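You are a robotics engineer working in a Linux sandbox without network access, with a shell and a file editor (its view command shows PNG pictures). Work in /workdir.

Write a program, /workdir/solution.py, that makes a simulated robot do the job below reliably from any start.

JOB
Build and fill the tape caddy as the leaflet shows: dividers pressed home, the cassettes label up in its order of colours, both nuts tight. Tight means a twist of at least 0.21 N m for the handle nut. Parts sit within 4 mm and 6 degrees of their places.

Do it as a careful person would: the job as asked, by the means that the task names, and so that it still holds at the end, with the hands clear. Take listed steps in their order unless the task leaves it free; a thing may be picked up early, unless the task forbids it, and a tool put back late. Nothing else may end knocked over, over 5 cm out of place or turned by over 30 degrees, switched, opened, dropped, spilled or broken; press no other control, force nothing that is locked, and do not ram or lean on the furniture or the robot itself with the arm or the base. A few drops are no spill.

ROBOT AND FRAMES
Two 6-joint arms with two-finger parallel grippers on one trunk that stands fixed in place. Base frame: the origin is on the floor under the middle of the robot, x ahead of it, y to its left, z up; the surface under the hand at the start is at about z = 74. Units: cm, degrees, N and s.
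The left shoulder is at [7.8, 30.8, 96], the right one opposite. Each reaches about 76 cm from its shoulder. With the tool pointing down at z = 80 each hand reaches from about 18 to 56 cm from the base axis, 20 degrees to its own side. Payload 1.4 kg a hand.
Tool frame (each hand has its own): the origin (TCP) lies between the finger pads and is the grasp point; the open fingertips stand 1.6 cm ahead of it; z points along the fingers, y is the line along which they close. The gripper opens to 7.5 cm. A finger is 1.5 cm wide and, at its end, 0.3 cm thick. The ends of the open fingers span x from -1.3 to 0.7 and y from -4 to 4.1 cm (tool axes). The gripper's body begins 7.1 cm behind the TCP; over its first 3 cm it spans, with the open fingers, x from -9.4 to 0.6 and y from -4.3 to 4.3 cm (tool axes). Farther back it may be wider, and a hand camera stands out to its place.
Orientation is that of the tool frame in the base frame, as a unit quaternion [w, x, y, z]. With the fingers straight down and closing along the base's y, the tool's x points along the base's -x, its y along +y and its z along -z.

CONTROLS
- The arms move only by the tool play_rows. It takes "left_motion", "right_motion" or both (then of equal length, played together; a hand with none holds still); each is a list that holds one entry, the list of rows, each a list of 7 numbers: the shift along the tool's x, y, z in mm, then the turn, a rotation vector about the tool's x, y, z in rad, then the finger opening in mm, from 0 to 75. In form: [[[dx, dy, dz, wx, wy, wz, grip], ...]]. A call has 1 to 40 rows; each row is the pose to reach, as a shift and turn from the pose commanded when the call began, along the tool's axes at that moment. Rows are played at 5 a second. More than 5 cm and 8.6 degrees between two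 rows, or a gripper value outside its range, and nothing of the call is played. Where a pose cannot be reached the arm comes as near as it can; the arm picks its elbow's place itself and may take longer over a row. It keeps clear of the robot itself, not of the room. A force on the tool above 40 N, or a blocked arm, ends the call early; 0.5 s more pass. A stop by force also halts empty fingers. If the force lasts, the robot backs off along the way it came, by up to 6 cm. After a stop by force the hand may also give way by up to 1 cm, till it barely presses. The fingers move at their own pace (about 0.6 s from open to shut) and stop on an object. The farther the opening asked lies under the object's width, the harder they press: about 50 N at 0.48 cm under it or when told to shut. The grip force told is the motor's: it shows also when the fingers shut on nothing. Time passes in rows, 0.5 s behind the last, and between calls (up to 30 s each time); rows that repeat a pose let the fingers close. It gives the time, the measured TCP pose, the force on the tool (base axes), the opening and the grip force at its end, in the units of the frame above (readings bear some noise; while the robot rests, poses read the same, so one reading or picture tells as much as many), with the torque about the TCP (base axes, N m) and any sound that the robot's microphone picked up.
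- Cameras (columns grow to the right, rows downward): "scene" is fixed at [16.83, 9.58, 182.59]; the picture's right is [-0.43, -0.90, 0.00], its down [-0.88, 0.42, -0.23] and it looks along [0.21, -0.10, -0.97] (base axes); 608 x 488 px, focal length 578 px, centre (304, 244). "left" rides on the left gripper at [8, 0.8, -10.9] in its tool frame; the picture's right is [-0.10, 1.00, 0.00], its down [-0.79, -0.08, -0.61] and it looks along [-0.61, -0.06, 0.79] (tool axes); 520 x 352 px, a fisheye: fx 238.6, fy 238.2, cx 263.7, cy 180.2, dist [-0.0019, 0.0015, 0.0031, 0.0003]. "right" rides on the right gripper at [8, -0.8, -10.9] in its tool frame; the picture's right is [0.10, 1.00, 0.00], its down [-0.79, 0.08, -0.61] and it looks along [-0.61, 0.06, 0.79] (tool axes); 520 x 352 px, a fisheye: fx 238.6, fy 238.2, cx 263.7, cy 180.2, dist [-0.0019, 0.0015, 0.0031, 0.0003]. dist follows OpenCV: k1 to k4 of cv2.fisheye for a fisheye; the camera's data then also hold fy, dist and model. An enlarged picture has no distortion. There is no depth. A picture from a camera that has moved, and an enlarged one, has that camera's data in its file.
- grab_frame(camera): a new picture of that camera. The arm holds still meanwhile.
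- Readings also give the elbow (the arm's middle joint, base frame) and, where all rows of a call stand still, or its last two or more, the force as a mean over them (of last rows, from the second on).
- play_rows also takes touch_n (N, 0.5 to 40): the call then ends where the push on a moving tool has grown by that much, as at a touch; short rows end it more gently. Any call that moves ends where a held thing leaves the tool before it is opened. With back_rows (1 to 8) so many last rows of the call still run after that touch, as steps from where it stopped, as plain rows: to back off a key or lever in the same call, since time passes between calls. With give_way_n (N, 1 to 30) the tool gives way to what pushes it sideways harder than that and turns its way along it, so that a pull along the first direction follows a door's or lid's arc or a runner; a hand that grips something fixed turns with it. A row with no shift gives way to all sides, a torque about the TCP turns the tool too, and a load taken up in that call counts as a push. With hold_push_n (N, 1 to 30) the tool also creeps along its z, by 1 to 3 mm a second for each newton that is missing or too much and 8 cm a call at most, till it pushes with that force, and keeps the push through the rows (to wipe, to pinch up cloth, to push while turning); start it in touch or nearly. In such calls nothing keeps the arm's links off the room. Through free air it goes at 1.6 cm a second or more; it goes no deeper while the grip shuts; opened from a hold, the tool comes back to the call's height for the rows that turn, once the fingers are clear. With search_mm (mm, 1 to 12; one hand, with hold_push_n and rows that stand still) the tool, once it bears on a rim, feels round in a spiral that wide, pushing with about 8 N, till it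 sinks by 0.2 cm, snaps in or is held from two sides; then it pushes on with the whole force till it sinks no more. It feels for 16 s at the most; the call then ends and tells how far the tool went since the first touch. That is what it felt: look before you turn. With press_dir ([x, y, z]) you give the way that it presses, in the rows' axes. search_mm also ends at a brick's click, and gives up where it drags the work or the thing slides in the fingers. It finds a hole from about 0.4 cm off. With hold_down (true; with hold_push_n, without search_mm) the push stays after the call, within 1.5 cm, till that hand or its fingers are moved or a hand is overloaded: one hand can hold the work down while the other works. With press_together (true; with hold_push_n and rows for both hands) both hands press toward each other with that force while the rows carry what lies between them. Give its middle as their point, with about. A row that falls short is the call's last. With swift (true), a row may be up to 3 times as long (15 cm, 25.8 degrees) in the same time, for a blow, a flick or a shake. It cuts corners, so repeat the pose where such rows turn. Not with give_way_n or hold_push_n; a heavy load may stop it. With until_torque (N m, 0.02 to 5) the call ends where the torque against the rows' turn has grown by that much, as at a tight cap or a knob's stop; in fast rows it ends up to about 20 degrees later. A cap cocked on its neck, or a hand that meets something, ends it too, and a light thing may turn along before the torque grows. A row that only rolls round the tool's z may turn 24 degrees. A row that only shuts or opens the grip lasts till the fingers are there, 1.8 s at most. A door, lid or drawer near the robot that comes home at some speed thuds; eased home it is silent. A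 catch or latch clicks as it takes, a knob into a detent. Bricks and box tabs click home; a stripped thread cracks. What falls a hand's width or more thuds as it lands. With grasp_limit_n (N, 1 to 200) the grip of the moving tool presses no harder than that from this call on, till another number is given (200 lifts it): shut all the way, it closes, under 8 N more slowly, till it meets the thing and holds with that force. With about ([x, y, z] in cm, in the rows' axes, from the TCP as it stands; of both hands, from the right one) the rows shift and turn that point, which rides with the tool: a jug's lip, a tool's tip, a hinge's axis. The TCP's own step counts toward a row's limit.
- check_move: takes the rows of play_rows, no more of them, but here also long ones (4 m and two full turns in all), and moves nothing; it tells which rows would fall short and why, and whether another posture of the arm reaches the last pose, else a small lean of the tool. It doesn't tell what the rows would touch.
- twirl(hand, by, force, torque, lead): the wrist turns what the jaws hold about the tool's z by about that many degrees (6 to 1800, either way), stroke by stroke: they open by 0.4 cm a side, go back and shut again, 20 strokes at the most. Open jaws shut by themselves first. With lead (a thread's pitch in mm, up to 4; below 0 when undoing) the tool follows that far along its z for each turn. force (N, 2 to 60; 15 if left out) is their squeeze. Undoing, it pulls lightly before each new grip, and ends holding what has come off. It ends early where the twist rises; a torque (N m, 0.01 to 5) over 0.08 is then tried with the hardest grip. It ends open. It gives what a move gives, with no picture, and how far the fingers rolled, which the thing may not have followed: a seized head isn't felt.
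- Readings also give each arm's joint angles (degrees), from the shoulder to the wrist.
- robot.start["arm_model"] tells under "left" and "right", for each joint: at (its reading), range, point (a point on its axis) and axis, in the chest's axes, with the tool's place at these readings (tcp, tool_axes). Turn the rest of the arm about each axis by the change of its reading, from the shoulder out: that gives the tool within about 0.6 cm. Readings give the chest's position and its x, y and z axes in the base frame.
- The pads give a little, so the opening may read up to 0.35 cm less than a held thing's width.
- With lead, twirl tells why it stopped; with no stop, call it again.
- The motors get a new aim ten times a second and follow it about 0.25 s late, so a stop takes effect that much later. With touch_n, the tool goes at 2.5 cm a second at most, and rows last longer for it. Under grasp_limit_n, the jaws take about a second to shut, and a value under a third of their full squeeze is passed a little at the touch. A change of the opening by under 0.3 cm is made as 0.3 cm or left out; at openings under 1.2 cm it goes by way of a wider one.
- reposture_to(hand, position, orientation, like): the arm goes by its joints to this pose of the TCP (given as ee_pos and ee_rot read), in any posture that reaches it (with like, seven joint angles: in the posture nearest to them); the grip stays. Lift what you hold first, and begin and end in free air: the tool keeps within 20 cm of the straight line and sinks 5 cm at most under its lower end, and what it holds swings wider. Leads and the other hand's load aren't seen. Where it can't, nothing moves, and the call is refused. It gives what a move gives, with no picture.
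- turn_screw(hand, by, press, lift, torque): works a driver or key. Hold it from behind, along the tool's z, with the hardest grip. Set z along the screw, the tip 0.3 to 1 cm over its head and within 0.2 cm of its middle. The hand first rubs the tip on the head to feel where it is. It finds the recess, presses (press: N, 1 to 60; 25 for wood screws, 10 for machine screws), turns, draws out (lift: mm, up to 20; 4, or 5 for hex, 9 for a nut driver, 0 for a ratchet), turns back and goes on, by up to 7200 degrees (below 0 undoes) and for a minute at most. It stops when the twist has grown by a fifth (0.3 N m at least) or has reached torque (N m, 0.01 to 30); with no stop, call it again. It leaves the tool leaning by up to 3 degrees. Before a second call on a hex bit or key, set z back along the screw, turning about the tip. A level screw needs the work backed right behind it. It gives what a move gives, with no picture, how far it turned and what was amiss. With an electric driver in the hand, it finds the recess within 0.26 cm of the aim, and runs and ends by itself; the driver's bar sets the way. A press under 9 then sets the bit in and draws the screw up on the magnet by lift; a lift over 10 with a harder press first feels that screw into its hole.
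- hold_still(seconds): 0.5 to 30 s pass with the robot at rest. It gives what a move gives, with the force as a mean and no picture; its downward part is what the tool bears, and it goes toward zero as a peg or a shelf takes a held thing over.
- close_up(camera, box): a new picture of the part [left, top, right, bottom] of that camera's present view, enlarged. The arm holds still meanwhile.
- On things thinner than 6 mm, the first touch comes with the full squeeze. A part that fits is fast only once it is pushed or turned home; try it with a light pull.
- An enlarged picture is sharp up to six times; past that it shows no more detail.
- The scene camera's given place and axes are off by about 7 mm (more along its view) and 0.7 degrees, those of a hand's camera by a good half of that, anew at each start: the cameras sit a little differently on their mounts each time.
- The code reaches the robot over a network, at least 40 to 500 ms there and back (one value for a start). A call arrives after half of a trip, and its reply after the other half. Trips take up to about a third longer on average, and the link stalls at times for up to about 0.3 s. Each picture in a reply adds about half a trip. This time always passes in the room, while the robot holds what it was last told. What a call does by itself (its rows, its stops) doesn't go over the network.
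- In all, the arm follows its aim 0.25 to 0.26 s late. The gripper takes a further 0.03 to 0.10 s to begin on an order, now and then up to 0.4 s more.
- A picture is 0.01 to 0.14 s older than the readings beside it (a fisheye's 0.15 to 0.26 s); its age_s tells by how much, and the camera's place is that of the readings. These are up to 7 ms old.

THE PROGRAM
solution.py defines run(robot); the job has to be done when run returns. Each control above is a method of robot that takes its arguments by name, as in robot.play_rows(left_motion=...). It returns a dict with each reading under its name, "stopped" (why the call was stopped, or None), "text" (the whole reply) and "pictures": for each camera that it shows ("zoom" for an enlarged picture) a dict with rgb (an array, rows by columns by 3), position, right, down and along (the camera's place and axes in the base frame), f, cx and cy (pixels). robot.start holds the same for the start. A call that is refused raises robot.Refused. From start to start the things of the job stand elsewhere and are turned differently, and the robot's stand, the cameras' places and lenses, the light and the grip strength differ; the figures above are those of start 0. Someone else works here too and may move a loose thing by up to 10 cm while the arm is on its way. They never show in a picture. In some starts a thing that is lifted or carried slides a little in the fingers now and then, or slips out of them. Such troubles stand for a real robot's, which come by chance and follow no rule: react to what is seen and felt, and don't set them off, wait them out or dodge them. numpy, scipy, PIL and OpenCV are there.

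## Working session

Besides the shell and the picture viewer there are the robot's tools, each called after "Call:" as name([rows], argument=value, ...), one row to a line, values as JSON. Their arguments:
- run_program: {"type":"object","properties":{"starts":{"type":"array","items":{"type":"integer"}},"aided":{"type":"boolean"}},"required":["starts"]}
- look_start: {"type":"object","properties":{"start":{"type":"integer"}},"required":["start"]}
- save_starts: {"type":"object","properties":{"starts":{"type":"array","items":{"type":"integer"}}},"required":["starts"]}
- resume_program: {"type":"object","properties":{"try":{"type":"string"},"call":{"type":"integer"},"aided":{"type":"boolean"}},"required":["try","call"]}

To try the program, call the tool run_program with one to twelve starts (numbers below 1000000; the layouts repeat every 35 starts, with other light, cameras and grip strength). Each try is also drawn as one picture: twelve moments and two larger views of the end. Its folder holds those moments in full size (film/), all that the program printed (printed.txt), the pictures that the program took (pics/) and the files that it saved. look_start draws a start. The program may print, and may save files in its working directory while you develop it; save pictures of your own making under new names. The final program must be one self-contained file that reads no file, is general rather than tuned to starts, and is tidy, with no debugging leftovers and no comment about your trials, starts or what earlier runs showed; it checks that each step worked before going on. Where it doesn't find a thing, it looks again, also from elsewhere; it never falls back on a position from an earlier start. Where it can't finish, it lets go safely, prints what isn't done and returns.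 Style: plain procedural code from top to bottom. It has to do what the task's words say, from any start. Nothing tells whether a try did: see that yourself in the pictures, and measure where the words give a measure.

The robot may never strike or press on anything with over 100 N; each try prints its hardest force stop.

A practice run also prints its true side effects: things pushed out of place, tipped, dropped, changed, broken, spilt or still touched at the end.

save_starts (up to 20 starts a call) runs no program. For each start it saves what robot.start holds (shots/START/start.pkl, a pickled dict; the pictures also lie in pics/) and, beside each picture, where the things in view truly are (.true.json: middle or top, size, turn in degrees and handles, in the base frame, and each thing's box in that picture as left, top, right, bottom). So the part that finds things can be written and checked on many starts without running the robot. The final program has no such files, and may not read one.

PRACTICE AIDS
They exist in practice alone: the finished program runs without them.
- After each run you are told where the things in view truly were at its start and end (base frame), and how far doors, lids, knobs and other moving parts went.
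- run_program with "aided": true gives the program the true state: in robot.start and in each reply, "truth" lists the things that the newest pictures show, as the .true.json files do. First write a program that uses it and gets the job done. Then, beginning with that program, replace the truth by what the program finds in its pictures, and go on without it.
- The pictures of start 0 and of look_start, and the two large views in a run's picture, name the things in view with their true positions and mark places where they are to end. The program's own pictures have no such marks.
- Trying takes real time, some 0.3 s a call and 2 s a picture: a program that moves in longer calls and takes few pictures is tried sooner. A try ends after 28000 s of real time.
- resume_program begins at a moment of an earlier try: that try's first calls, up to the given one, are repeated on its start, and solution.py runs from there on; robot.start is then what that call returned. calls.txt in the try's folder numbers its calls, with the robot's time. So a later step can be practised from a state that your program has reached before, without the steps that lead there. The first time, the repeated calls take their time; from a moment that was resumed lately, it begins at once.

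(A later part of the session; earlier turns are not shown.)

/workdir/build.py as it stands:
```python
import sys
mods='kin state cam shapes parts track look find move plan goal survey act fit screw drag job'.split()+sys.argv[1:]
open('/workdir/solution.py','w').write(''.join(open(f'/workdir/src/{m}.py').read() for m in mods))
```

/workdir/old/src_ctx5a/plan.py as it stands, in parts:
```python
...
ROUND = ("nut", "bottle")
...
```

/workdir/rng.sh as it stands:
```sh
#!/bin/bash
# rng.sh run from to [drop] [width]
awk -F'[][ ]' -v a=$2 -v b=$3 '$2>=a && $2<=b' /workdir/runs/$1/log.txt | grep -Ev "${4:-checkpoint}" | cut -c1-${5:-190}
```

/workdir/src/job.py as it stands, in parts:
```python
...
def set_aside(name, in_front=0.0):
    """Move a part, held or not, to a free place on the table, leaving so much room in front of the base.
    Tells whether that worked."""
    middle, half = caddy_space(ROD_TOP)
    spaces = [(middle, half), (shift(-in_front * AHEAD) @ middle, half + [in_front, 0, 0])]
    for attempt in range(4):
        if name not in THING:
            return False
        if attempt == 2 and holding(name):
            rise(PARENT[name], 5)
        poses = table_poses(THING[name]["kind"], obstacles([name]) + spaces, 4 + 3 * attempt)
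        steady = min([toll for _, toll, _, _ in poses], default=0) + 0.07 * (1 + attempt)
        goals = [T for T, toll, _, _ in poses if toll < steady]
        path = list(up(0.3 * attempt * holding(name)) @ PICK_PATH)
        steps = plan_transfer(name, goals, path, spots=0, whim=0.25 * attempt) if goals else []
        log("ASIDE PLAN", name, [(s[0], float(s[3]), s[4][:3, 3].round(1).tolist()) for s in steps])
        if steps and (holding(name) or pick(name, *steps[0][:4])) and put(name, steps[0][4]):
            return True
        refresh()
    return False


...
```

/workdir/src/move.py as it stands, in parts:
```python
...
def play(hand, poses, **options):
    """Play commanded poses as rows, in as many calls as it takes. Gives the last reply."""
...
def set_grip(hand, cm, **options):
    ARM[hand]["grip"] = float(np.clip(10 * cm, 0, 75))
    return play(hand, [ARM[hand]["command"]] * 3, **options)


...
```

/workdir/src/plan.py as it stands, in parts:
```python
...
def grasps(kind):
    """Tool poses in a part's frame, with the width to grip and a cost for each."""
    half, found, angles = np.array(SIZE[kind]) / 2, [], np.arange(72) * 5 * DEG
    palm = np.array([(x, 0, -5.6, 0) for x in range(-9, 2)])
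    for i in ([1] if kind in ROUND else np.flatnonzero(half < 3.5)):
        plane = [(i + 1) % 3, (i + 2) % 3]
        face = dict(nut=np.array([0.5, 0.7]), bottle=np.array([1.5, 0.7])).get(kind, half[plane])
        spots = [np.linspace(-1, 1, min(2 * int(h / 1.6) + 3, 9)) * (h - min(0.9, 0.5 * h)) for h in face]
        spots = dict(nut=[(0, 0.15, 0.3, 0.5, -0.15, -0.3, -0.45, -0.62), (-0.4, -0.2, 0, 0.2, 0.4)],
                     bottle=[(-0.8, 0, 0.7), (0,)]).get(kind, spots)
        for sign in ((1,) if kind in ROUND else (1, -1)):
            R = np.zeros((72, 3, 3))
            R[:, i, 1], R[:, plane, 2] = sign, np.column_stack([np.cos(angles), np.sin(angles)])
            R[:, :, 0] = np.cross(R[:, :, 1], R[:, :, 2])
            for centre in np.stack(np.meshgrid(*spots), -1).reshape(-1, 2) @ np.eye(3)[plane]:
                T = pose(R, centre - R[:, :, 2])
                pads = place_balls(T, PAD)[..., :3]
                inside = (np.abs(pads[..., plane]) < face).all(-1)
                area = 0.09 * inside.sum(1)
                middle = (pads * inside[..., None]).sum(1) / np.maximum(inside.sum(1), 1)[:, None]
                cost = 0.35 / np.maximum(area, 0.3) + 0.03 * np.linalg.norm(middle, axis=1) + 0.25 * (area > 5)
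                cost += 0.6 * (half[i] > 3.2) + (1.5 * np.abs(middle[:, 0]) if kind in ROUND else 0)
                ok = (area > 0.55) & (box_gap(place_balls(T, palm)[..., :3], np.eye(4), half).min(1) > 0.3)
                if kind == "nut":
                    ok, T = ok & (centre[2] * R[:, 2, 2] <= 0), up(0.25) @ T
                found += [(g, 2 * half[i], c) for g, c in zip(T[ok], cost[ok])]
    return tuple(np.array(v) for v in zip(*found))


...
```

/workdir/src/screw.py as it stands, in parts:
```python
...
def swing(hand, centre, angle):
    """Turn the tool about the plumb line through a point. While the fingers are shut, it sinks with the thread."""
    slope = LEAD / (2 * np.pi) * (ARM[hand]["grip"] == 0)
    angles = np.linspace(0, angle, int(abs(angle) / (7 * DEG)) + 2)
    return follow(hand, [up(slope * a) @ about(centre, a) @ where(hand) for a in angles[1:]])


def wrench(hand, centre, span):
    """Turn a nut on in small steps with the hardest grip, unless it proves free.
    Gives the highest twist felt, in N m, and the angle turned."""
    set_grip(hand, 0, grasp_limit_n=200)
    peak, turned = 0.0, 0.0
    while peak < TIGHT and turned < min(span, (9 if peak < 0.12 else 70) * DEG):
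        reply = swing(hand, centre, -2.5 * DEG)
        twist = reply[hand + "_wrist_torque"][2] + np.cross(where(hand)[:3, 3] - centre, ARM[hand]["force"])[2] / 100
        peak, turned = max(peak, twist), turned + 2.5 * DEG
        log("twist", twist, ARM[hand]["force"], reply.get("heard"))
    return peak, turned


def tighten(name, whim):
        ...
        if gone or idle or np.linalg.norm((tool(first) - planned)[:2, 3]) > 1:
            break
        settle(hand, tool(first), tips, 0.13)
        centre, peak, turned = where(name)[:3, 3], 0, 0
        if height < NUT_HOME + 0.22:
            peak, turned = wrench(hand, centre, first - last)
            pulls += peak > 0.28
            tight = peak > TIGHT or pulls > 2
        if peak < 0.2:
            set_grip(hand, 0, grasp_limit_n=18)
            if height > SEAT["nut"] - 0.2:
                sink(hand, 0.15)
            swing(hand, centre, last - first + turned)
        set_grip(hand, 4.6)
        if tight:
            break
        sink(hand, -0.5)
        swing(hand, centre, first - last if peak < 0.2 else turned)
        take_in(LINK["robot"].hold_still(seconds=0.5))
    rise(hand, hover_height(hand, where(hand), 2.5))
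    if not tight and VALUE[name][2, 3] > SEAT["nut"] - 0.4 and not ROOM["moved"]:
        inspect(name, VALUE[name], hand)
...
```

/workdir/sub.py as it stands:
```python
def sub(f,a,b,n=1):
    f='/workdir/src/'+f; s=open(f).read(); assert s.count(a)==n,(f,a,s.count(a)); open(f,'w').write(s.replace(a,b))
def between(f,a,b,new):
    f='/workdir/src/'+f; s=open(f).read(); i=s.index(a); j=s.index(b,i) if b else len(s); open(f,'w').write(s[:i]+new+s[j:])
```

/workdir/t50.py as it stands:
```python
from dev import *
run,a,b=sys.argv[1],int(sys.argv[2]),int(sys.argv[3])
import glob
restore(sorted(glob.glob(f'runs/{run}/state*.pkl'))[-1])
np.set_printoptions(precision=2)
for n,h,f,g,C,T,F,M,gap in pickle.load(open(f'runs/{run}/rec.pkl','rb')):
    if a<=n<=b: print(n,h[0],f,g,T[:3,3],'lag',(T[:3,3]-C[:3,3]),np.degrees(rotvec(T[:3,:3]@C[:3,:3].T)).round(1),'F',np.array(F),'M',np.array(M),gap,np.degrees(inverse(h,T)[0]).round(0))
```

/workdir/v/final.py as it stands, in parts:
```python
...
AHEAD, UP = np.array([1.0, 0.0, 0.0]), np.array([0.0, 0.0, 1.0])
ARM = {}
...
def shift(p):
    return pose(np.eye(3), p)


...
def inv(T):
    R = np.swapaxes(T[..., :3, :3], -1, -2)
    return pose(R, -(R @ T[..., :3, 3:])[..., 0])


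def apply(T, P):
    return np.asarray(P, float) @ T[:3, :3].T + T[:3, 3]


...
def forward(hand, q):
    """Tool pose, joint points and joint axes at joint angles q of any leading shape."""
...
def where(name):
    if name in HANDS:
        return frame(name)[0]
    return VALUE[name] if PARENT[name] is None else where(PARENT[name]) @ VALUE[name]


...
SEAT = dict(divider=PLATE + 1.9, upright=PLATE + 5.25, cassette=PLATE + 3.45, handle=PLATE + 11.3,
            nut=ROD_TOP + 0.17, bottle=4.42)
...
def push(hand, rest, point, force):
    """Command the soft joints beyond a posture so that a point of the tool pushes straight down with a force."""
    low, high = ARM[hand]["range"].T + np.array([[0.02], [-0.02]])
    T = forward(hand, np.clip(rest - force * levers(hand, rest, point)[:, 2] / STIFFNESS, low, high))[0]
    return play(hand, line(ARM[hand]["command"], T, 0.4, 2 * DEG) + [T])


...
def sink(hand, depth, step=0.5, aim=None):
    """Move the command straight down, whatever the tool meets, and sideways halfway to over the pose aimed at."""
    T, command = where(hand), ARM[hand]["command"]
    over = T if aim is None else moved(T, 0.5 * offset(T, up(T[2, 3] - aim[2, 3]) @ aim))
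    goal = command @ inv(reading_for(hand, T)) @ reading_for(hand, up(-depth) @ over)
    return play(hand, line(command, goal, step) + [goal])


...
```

```bash
cd /workdir && export OMP_NUM_THREADS=1 OPENBLAS_NUM_THREADS=1 && cat > e.py <<'E'
from sub import *
sub('job.py','''    spaces = [(middle, half), (shift(-in_front * AHEAD) @ middle, half + [in_front, 0, 0])]''','''    spaces = [(shift(-cm * AHEAD) @ middle, half + [in_front, 0, 0]) for cm in (0, in_front)]''')
sub('plan.py','''                cost += 0.6 * (half[i] > 3.2) + (1.5 * np.abs(middle[:, 0]) if kind in ROUND else 0)
''','''                cost += 0.6 * (half[i] > 3.2) + np.abs(middle) @ [1.5 * (kind in ROUND), 0.04 * (kind == "cassette"), 0]
''')
sub('screw.py','''        if peak < 0.2:
            set_grip(hand, 0, grasp_limit_n=18)
            if height > SEAT["nut"] - 0.2:
                sink(hand, 0.15)
            swing(hand, centre, last - first + turned)
''','''        if peak < 0.2:
            run_down(hand, centre, last - first + turned, height > SEAT["nut"] - 0.2)
''')
sub('screw.py','''def wrench(hand, centre, span):''','''def run_down(hand, centre, angle, starting):
    """Turn a nut with a light grip; while its thread has yet to take, keep it pressed on the rod."""
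    set_grip(hand, 0, grasp_limit_n=18)
    if starting:
        push(hand, ARM[hand]["joints"], apply(inv(where(hand)), centre), 3.0)
    swing(hand, centre, angle)
    if starting:
        play(hand, [forward(hand, ARM[hand]["joints"])[0]] * 2)


def wrench(hand, centre, span):''')
E
python e.py; ls runs/052_start60/state*; cat src/exp17.py; ls runs/043_start25/state*
```

```text
runs/052_start60/state0043.pkl
runs/052_start60/state0444.pkl
runs/052_start60/state0549.pkl
runs/052_start60/state0625.pkl
runs/052_start60/state0748.pkl
runs/052_start60/state0832.pkl
runs/052_start60/state0938.pkl
runs/052_start60/state1081.pkl
runs/052_start60/state1141.pkl
runs/052_start60/state1198.pkl
runs/052_start60/state1256.pkl
runs/052_start60/state1309.pkl
runs/052_start60/state1365.pkl
runs/052_start60/state1429.pkl
runs/052_start60/state1492.pkl
runs/052_start60/state1556.pkl
runs/052_start60/state1606.pkl
runs/052_start60/state1849.pkl
runs/052_start60/state1941.pkl
runs/052_start60/state1947.pkl
runs/052_start60/state1953.pkl
runs/052_start60/state1960.pkl
runs/052_start60/state1961.pkl

RESUME='/workdir/runs/036_start41/state0337.pkl'
_rest=rest_of_job
def rest_of_job():
    ROOM['order']=ROOM['order']
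    log('FOUND',search(['divider 4']))
    done=[n for n in DIVIDERS if PARENT.get(n)=='base']
    do_step([n for n in DIVIDERS if n not in done][:0]+['divider 4','divider 3'],[x for x in SEATS_AT['divider'] if not any(abs(VALUE[n][0,3]-x)<1 for n in done)])
runs/043_start25/state0046.pkl
runs/043_start25/state0420.pkl
runs/043_start25/state0489.pkl
runs/043_start25/state0566.pkl
runs/043_start25/state0658.pkl
runs/043_start25/state0734.pkl
runs/043_start25/state0804.pkl
runs/043_start25/state0887.pkl
runs/043_start25/state0942.pkl
runs/043_start25/state1001.pkl
runs/043_start25/state1058.pkl
runs/043_start25/state1115.pkl
runs/043_start25/state1166.pkl
runs/043_start25/state1228.pkl
runs/043_start25/state1283.pkl
runs/043_start25/state1340.pkl
runs/043_start25/state1549.pkl
runs/043_start25/state1842.pkl
runs/043_start25/state2124.pkl
runs/043_start25/state2173.pkl
runs/043_start25/state2175.pkl
```

```bash
cd /workdir && printf "\n\nRESUME='/workdir/runs/052_start60/state1849.pkl'\n" > src/exp21.py && python build.py devrun devjob exp21
```

```text
(no output)
```

Call:
resume_program(try="052_start60", call=1849)

```text
start 60: the program ran to its end; ended at 2944 s after 288 calls; force stops 0; side effects: none; picture: runs/053_start60/film.png
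truly, at the start (base frame, cm): caddy base middle [64.0, 2.5, 81.7], turned -92.0 degrees; caddy upright middle [53.3, -18.3, 79.2], turned 77.0 degrees; caddy upright middle [40.4, -22.6, 79.2], turned 35.0 degrees; caddy handle middle [41.5, 6.7, 74.8], turned 97.0 degrees; head cleaner bottle middle [59.4, -38.1, 77.7], turned -5.0 degrees; green cassette middle [49.8, 36.0, 78.0], turned -97.0 degrees; red cassette middle [51.0, 45.9, 78.0], turned -97.0 degrees; blue cassette middle [49.1, 29.5, 78.0], turned -97.0 degrees; yellow cassette middle [50.2, 39.3, 78.0], turned -97.0 degrees; purple cassette middle [51.4, 49.1, 78.0], turned -97.0 degrees; orange cassette middle [49.5, 32.8, 78.0], turned -97.0 degrees; black cassette middle [50.6, 42.6, 78.0], turned -97.0 degrees; tape divider middle [67.1, -21.2, 74.7], turned 89.0 degrees; tape divider middle [43.3, -47.6, 74.7], turned 52.0 degrees; tape divider middle [53.1, -28.6, 74.7], turned -58.0 degrees; tape divider middle [50.1, -36.7, 74.7], turned 69.0 degrees
truly, at the end (base frame, cm): caddy base middle [57.1, -2.8, 81.7], turned -94.0 degrees; caddy upright middle [56.4, -12.5, 81.2], turned 86.0 degrees; caddy upright middle [58.1, 11.5, 81.2], turned 86.0 degrees; caddy handle middle [57.2, -0.3, 87.3], turned 86.0 degrees; head cleaner bottle middle [56.0, -16.4, 78.4], turned 21.0 degrees; green cassette middle [58.1, 9.5, 79.4], turned -94.0 degrees; red cassette middle [57.8, 6.1, 79.4], turned -94.0 degrees; blue cassette middle [57.4, 3.0, 79.4], turned -94.0 degrees; yellow cassette middle [57.3, -0.5, 79.4], turned -94.0 degrees; purple cassette middle [57.1, -3.9, 79.4], turned -94.0 degrees; orange cassette middle [56.9, -7.2, 79.4], turned -94.0 degrees; black cassette middle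 [56.6, -10.5, 79.4], turned -94.0 degrees; tape divider middle [56.9, -5.5, 77.9], turned -94.0 degrees; tape divider middle [56.7, -8.8, 77.9], turned -94.0 degrees; handle nut middle [58.1, 11.6, 88.8], turned -108.0 degrees; handle nut middle [56.4, -12.4, 88.8], turned 140.0 degrees
```

```bash
cd /workdir; ./rng.sh 053_start60 1880 2140 "checkpoint|track|settled" 120 | head -60; python t50.py 053_start60 1905 1945 | grep -E "run_down|swing|set_grip" | cut -c1-150
```

```text
[1880 2534s 5] sink -0.153 [ 3.7 -1.6  0.4] [ 0.26 -0.02  5.28  0.12  0.12  0.02]
[1881 2536s 5] sink -0.23 [ 2.3 -1.5  1.7] [ 0.52  0.54  1.66  0.1  -0.    0.14]
[1882 2536s 5] sink -0.0176 [ 2.8 -1.8  5.5] [ 0.5   0.21  0.93 -0.01 -0.1   0.11]
[1888 2543s 5] FITTED nut 2 0 [ 0.28  0.31  0.74 -0.09 -0.16  0.19]
[1888 2543s 6] STROKE left 130 -0.707 [-0.71  0.    1.26]
[1894 2554s 6] NUT 0 [-14.47   0.04  15.64] [56.56 -2.98 74.01]
[1905 2573s 6] NUT 0.361 [-14.47   0.03  15.57] [56.55 -2.99 74.01]
[1917 2593s 6] NUT 0.722 [-14.47   0.02  15.48] [56.55 -2.99 74.01]
[1927 2611s 6] NUT 1.08 [-14.46   0.02  15.45] [56.55 -3.   74.01]
[1940 2632s 7] NUT 1.44 [-14.46   0.02  15.39] [56.55 -3.   74.01]
[1951 2651s 7] NUT 1.81 [-14.46   0.02  15.37] [56.54 -2.99 74.01]
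[1962 2670s 7] NUT 2.17 [-14.46   0.02  15.33] [56.54 -3.   74.01]
[1972 2688s 7] NUT 2.53 [-14.45   0.01  15.32] [56.54 -3.   74.01]
[1981 2705s 8] NUT 2.89 [-14.45   0.01  15.31] [56.54 -3.   74.01]
[1990 2722s 8] NUT 3.25 [-14.45   0.    15.31] [56.53 -3.   74.01]
[1999 2738s 8] NUT 3.61 [-14.45   0.    15.33] [56.53 -3.   74.01]
[2009 2756s 8] NUT 3.97 [-14.45   0.    15.22] [56.53 -3.   74.01]
[2019 2774s 8] NUT 4.33 [-14.45   0.    15.21] [56.53 -3.01 74.01]
[2028 2790s 9] NUT 4.69 [-14.44  -0.    15.16] [56.52 -3.02 74.01]
[2038 2808s 9] NUT 5.06 [-14.44  -0.    15.09] [56.51 -3.02 74.01]
[2048 2825s 9] NUT 5.42 [-14.44  -0.    15.01] [56.52 -3.02 74.01]
[2051 2830s 9] twist 0.0455 [ 5.6 -2.7 -0.5] None
[2052 2830s 9] twist 0.0611 [ 4.3 -2.5  0.4] None
[2053 2832s 9] twist 0.0543 [ 3.5 -2.3 -0.4] None
[2054 2832s 9] twist 0.0267 [ 5.1 -2.7  1. ] None
[2062 2846s 9] NUT 5.78 [-14.44   0.    14.99] [56.53 -3.02 74.01]
[2067 2852s 9] twist 0.0748 [ 2.1 -2.2  2.2] None
[2068 2853s 9] twist 0.0406 [ 2.6 -2.6  2.6] None
[2069 2854s 9] twist 0.0174 [ 3.3 -2.3  2.3] None
[2070 2855s 9] twist 0.0585 [-0.8  0.4 -0.5] None
[2078 2868s 9] NUT 6.14 [-14.44  -0.01  14.86] [56.49 -3.04 74.01]
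[2082 2873s 9] twist 0.132 [ 2.9 -2.6  0.7] None
[2083 2874s 9] twist 0.0911 [ 2.4 -1.   1.2] None
[2084 2875s 10] twist 0.198 [ 2.2 -2.8  1.6] None
[2085 2876s 10] twist 0.246 [ 1.1 -2.8  1.6] None
[2086 2877s 10] twist 0.243 [ 1.5 -2.3  1.1] None
[2087 2878s 10] twist 0.23 [ 2.2 -1.5  1. ] None
[2088 2879s 10] twist 0.309 [ 2.  -1.6 -0.3] None
[2089 2880s 10] twist 0.341 [ 1.3 -2.1  1.2] None
[2090 2881s 10] twist 0.392 [-2.9  1.4 -2.8] None
[2092 2884s 10] DONE nut 2
[2093 2884s 10] COST 1.67
[2093 2884s 10] PLAN bottle 0 [('right', 3.0, [55.4, -16.6, 78.4])]
[2105 2902s 11] gripped bottle 2.89 3
[2113 2909s 11] sighted right doubt 0.087 [-0.11 -0.18  3.66 -0.37  0.04 -0.39]
[2117 2912s 12] sighted right doubt 0.092 [-0.2   0.1   1.96  0.12  0.12  0.01]
[2119 2912s 12] sighted scene doubt 0.092 [-0.19  0.1   1.95  0.11  0.15 -0.  ]
[2122 2917s 12] sighted left doubt 0.044 [-0.13  0.13  2.14  0.3   0.04  0.03]
[2124 2919s 12] sink 0.0566 [-1.3 -0.3  0. ] [-0.17 -0.1  13.41  0.04 -0.07  0.14]
[2125 2920s 12] sink 0.129 [-2.3 -0.7  0.1] [-0.71 -0.18 11.31 -0.03 -0.16  0.15]
[2126 2921s 12] sink 0.161 [-1.   0.9  0.8] [-0.24  0.91  8.76  0.03 -0.07  0.14]
[2127 2922s 12] sink 0.0962 [ 0.   0.2 -0.1] [ 0.37  0.59  5.3   0.03 -0.07  0.06]
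[2128 2923s 12] sink 0.179 [0.4 0.4 0.9] [-0.08  0.18  3.12  0.03 -0.07  0.14]
[2129 2924s 12] sink 0.142 [ 2.7 -0.1  3.8] [ 0.1   0.09 -0.29  0.26  0.02  0.05]
[2132 2929s 12] FITTED bottle 0 [-0.13 -0.01 -0.09  0.03  0.    0.06]
[2135 2935s 13] inspected bottle right [0.69 1.13 0.9  0.38] 52 [ 0.   -0.38  0.11  0.15  0.05 -0.  ]
[2135 2935s 13] DONE bottle
1908 l set_grip run_down [58.06 10.2  91.2 ] lag [-0.13  0.09 -0.26] [ 0.2  0.1 -0.1] F [-2.21  2.11 -0.49] M [ 0.05 -0.09  0.  ] 2.94 [ 30.  59.  36.
1909 l push run_down [57.95 10.36 91.  ] lag [0.34 0.22 0.55] [ 0.2 -2.   0.3] F [ 1.2 -2.9  5.5] M [ 0.02  0.06 -0.01] 2.94 [ 30.  58.  40.  65. 134.
1910 l follow swing [58.32 11.77 90.79] lag [0.29 0.14 0.15] [ 0.1 -1.2  0.4] F [-3.9  0.1 -0.5] M [-0.05  0.04  0.02] 2.86 [ 10.  58.  41.  63.  46. 
1911 l run_down tighten [58.35 11.91 90.81] lag [0.04 0.14 0.03] [-0.2 -0.3  0.2] F [ 0.2 -0.2  2.1] M [0.03 0.03 0.07] 2.86 [ 10.  57.  42.  62.  46.
1912 l set_grip tighten [58.32 11.87 90.79] lag [0.01 0.1  0.01] [-0.1 -0.3  0. ] F [ 1.92 -0.17  0.88] M [0.01 0.05 0.02] 4.56 [ 10.  57.  42.  62.  
1914 l follow swing [57.99 10.44 91.45] lag [-0.05  0.08 -0.01] [-0.3 -0.1 -0.5] F [-3.3  1.8 -1. ] M [ 0.02 -0.02  0.  ] 4.56 [ 30.  57.  42.  63. 13
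1918 l set_grip run_down [58.02 10.35 91.3 ] lag [-0.02 -0.01 -0.16] [-0.1 -0.3 -0.1] F [-0.6   0.93  0.  ] M [-0.01 -0.08 -0.06] 2.92 [ 30.  57.  41.
1919 l push run_down [58.   10.39 91.14] lag [0.44 0.09 0.61] [ 0.1 -2.1  0.1] F [-2.   1.   0.9] M [-0.03 -0.06 -0.07] 2.92 [ 30.  56.  43.  62. 135.
1920 l follow swing [58.38 11.67 91.06] lag [0.64 0.05 0.38] [-0.6 -2.1 -0.1] F [4.1 0.6 4.4] M [0.04 0.02 0.03] 2.92 [ 10.  58.  40.  64.  44. -66.]
1921 l run_down tighten [58.4  11.78 91.09] lag [0.03 0.11 0.04] [-0.3 -0.2  0.1] F [ 3.9 -0.6  2.1] M [ 0.08 -0.03  0.03] 2.92 [ 10.  58.  41.  63.  
1922 l set_grip tighten [58.29 11.75 91.05] lag [-0.08  0.08 -0.  ] [-0.1 -0.1  0. ] F [1.4  0.03 0.33] M [-0.03 -0.02 -0.01] 4.62 [ 10.  58.  41.  63
1924 l follow swing [57.98 10.45 91.78] lag [-0.05  0.02  0.04] [-0.4 -0.2 -0.3] F [-3.8  2.6 -0.5] M [-0.03 -0.01 -0.01] 4.62 [ 30.  55.  45.  61. 13
1931 l set_grip run_down [57.92 10.28 91.25] lag [-0.19  0.22 -0.17] [ 0.4 -0.1 -0.2] F [ 0.34 -0.1  -0.09] M [0.11 0.05 0.03] 2.94 [ 30.  58.  40.  6
1932 l push run_down [57.85 10.31 91.06] lag [0.39 0.07 0.57] [ 0.1 -1.7  0.4] F [ 1.8 -2.7  7.4] M [0.01 0.05 0.04] 2.94 [ 30.  57.  41.  64. 134.  7
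1933 l follow swing [58.25 11.91 90.95] lag [0.26 0.22 0.34] [-0.2 -1.   0.4] F [-3.6  2.  -0.2] M [-0.1   0.04 -0.02] 2.94 [ 10.  57.  41.  63.  46. 
1934 l run_down tighten [58.28 12.03 90.98] lag [0.04 0.12 0.04] [-0.2 -0.1 -0. ] F [-3.6 -0.5  0.4] M [-0.01 -0.05 -0.02] 2.94 [ 10.  57.  41.  63.  
1935 l set_grip tighten [58.27 12.05 91.12] lag [0.03 0.14 0.18] [-0.2 -0.2  0.1] F [-3.73  0.24 -0.74] M [0.   0.01 0.  ] 4.56 [ 10.  57.  41.  63.  
1937 l follow swing [57.86  9.97 91.67] lag [-0.02  0.02  0.01] [-0.4  0.  -0.4] F [-2.8  2.4 -0.4] M [ 0.01 -0.02 -0.06] 4.56 [ 30.  57.  40.  64. 13
1942 l set_grip run_down [58.05 10.4  91.31] lag [-0.02  0.15  0.  ] [-0.1 -0.4 -0.1] F [-1.09  0.75  0.39] M [ 0.04 -0.02  0.04] 2.89 [ 30.  58.  39.
1943 l push run_down [57.95 10.43 91.18] lag [0.35 0.07 0.63] [ 0.3 -2.   0.3] F [ 1.4 -3.1  8.2] M [0.05 0.09 0.03] 2.86 [ 30.  57.  41.  64. 134.  7
1944 l follow swing [58.29 11.83 91.09] lag [0.34 0.21 0.34] [-0.3 -1.3  0.4] F [3.4 1.2 4.3] M [0.04 0.06 0.05] 2.86 [ 10.  58.  41.  63.  45. -65.]
1945 l run_down tighten [58.3  11.96 91.13] lag [0.02 0.13 0.05] [-0.2 -0.1  0.1] F [3.  0.4 2.9] M [0.06 0.08 0.04] 2.86 [ 10.  57.  42.  62.  45. -6
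```

```bash
cd /workdir && export OMP_NUM_THREADS=1 OPENBLAS_NUM_THREADS=1 && (python sim.py 60 34 26 > v/s1.txt 2>&1 & python sim.py 55 107 144 > v/s2.txt 2>&1; wait); cat v/s1.txt v/s2.txt | sed -E 's/<drag ([a-z]+( [0-9])?) (l|r)[^>]*>/<d \1>/g; s/<aside ([a-z]+( [0-9])?) [^>]*>/<a \1>/g; s/0\.0//g' | cut -c1-900; python build.py devrun devjob
```

```text
60 [56. -6.] <a divider 1> <a divider 2> <d base> <a upright 1> <a upright 1> <d base> <a nut 2> <d base> <d base> div3:lr div3:r div6:rrr div6:rr div6:r div4:rr div4:r div1:rr div1:r div2:rr div2:r div5:rr div5:r upr2:r upr1:l gre:l red:l blu:l yel:l pur:l ora:l bla:l han:l nut1:r [r 120/30] nut2:l [l 110/30] bot:r t 59
34 [56. -8.] <a nut 2> <d base> <d base> <d base> <a bottle> <d base> <a divider 2> <d base> <d base> <d base> <a nut 1> <d base> div1:rr div1:r div2:lr div2:r div4:rr div4:r div5:rr div5:r div6:rr div6:r div3:rrr div3:rr div3:r upr2:r upr1:r gre:lr gre:r red:l blu:l yel:l pur:l ora:l bla:l han:r nut1:l [l 120/65] nut2:r [r 140/20] bot:l t 63
26 [49. -6.] **SHUT IN divider 2** <a divider 2> <a divider 2> div1:rrr div1:rr div1:r div3:rr div3:r div2:rr div2:r div4:rr div4:r div6:rr div6:r div5:rr div5:r upr1:r upr2:r gre:l red:l blu:l yel:l pur:l ora:l bla:l han:r nut1:l [l 150/15] nut2:r [r 200/5] bot:r t 24
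55 [56. -3.] <a divider 3> <d base> <d base> div5:rr div5:r div6:rr div6:r div4:rrr div4:rr div4:r div3:rr div3:r div2:rr div2:r div1:r upr2:r upr1:r gre:r red:l blu:r yel:l pur:l ora:l bla:l han:r nut1:l [l 120/45] nut2:lr nut2:r [r 130/20] bot:rl bot:l t 39
107 [52.  4.] <d base> <d base> <a divider 2> <a nut 2> <d base> <a bottle> <d base> <d base> <d base> **SHUT IN divider 3** <d divider 3> ([ 77. -14.  75.] -> [[, 70.46], [, -24.34]]) div1:rr div1:r div4:rr div4:r div5:rl div5:l div3:rrr div3:rl div3:l div6:rl div6:l div2:rl div2:l upr1:r upr2:r gre:l red:l blu:l yel:l pur:l ora:l bla:l han:l nut2:r [r 110/25] nut1:l [l 150/15] bot:r t 58
144 [54. -1.] div6:rl div6:l div4:rr div4:r div3:rr div3:r div2:rr div2:r div5:rr div5:r div1:rr div1:r upr2:rr upr2:r upr1:r gre:l red:l blu:l yel:l pur:l ora:r bla:lr bla:r han:l nut2:l [l 200/5] nut1:lr nut1:r [r 120/55] bot:r t 30
```

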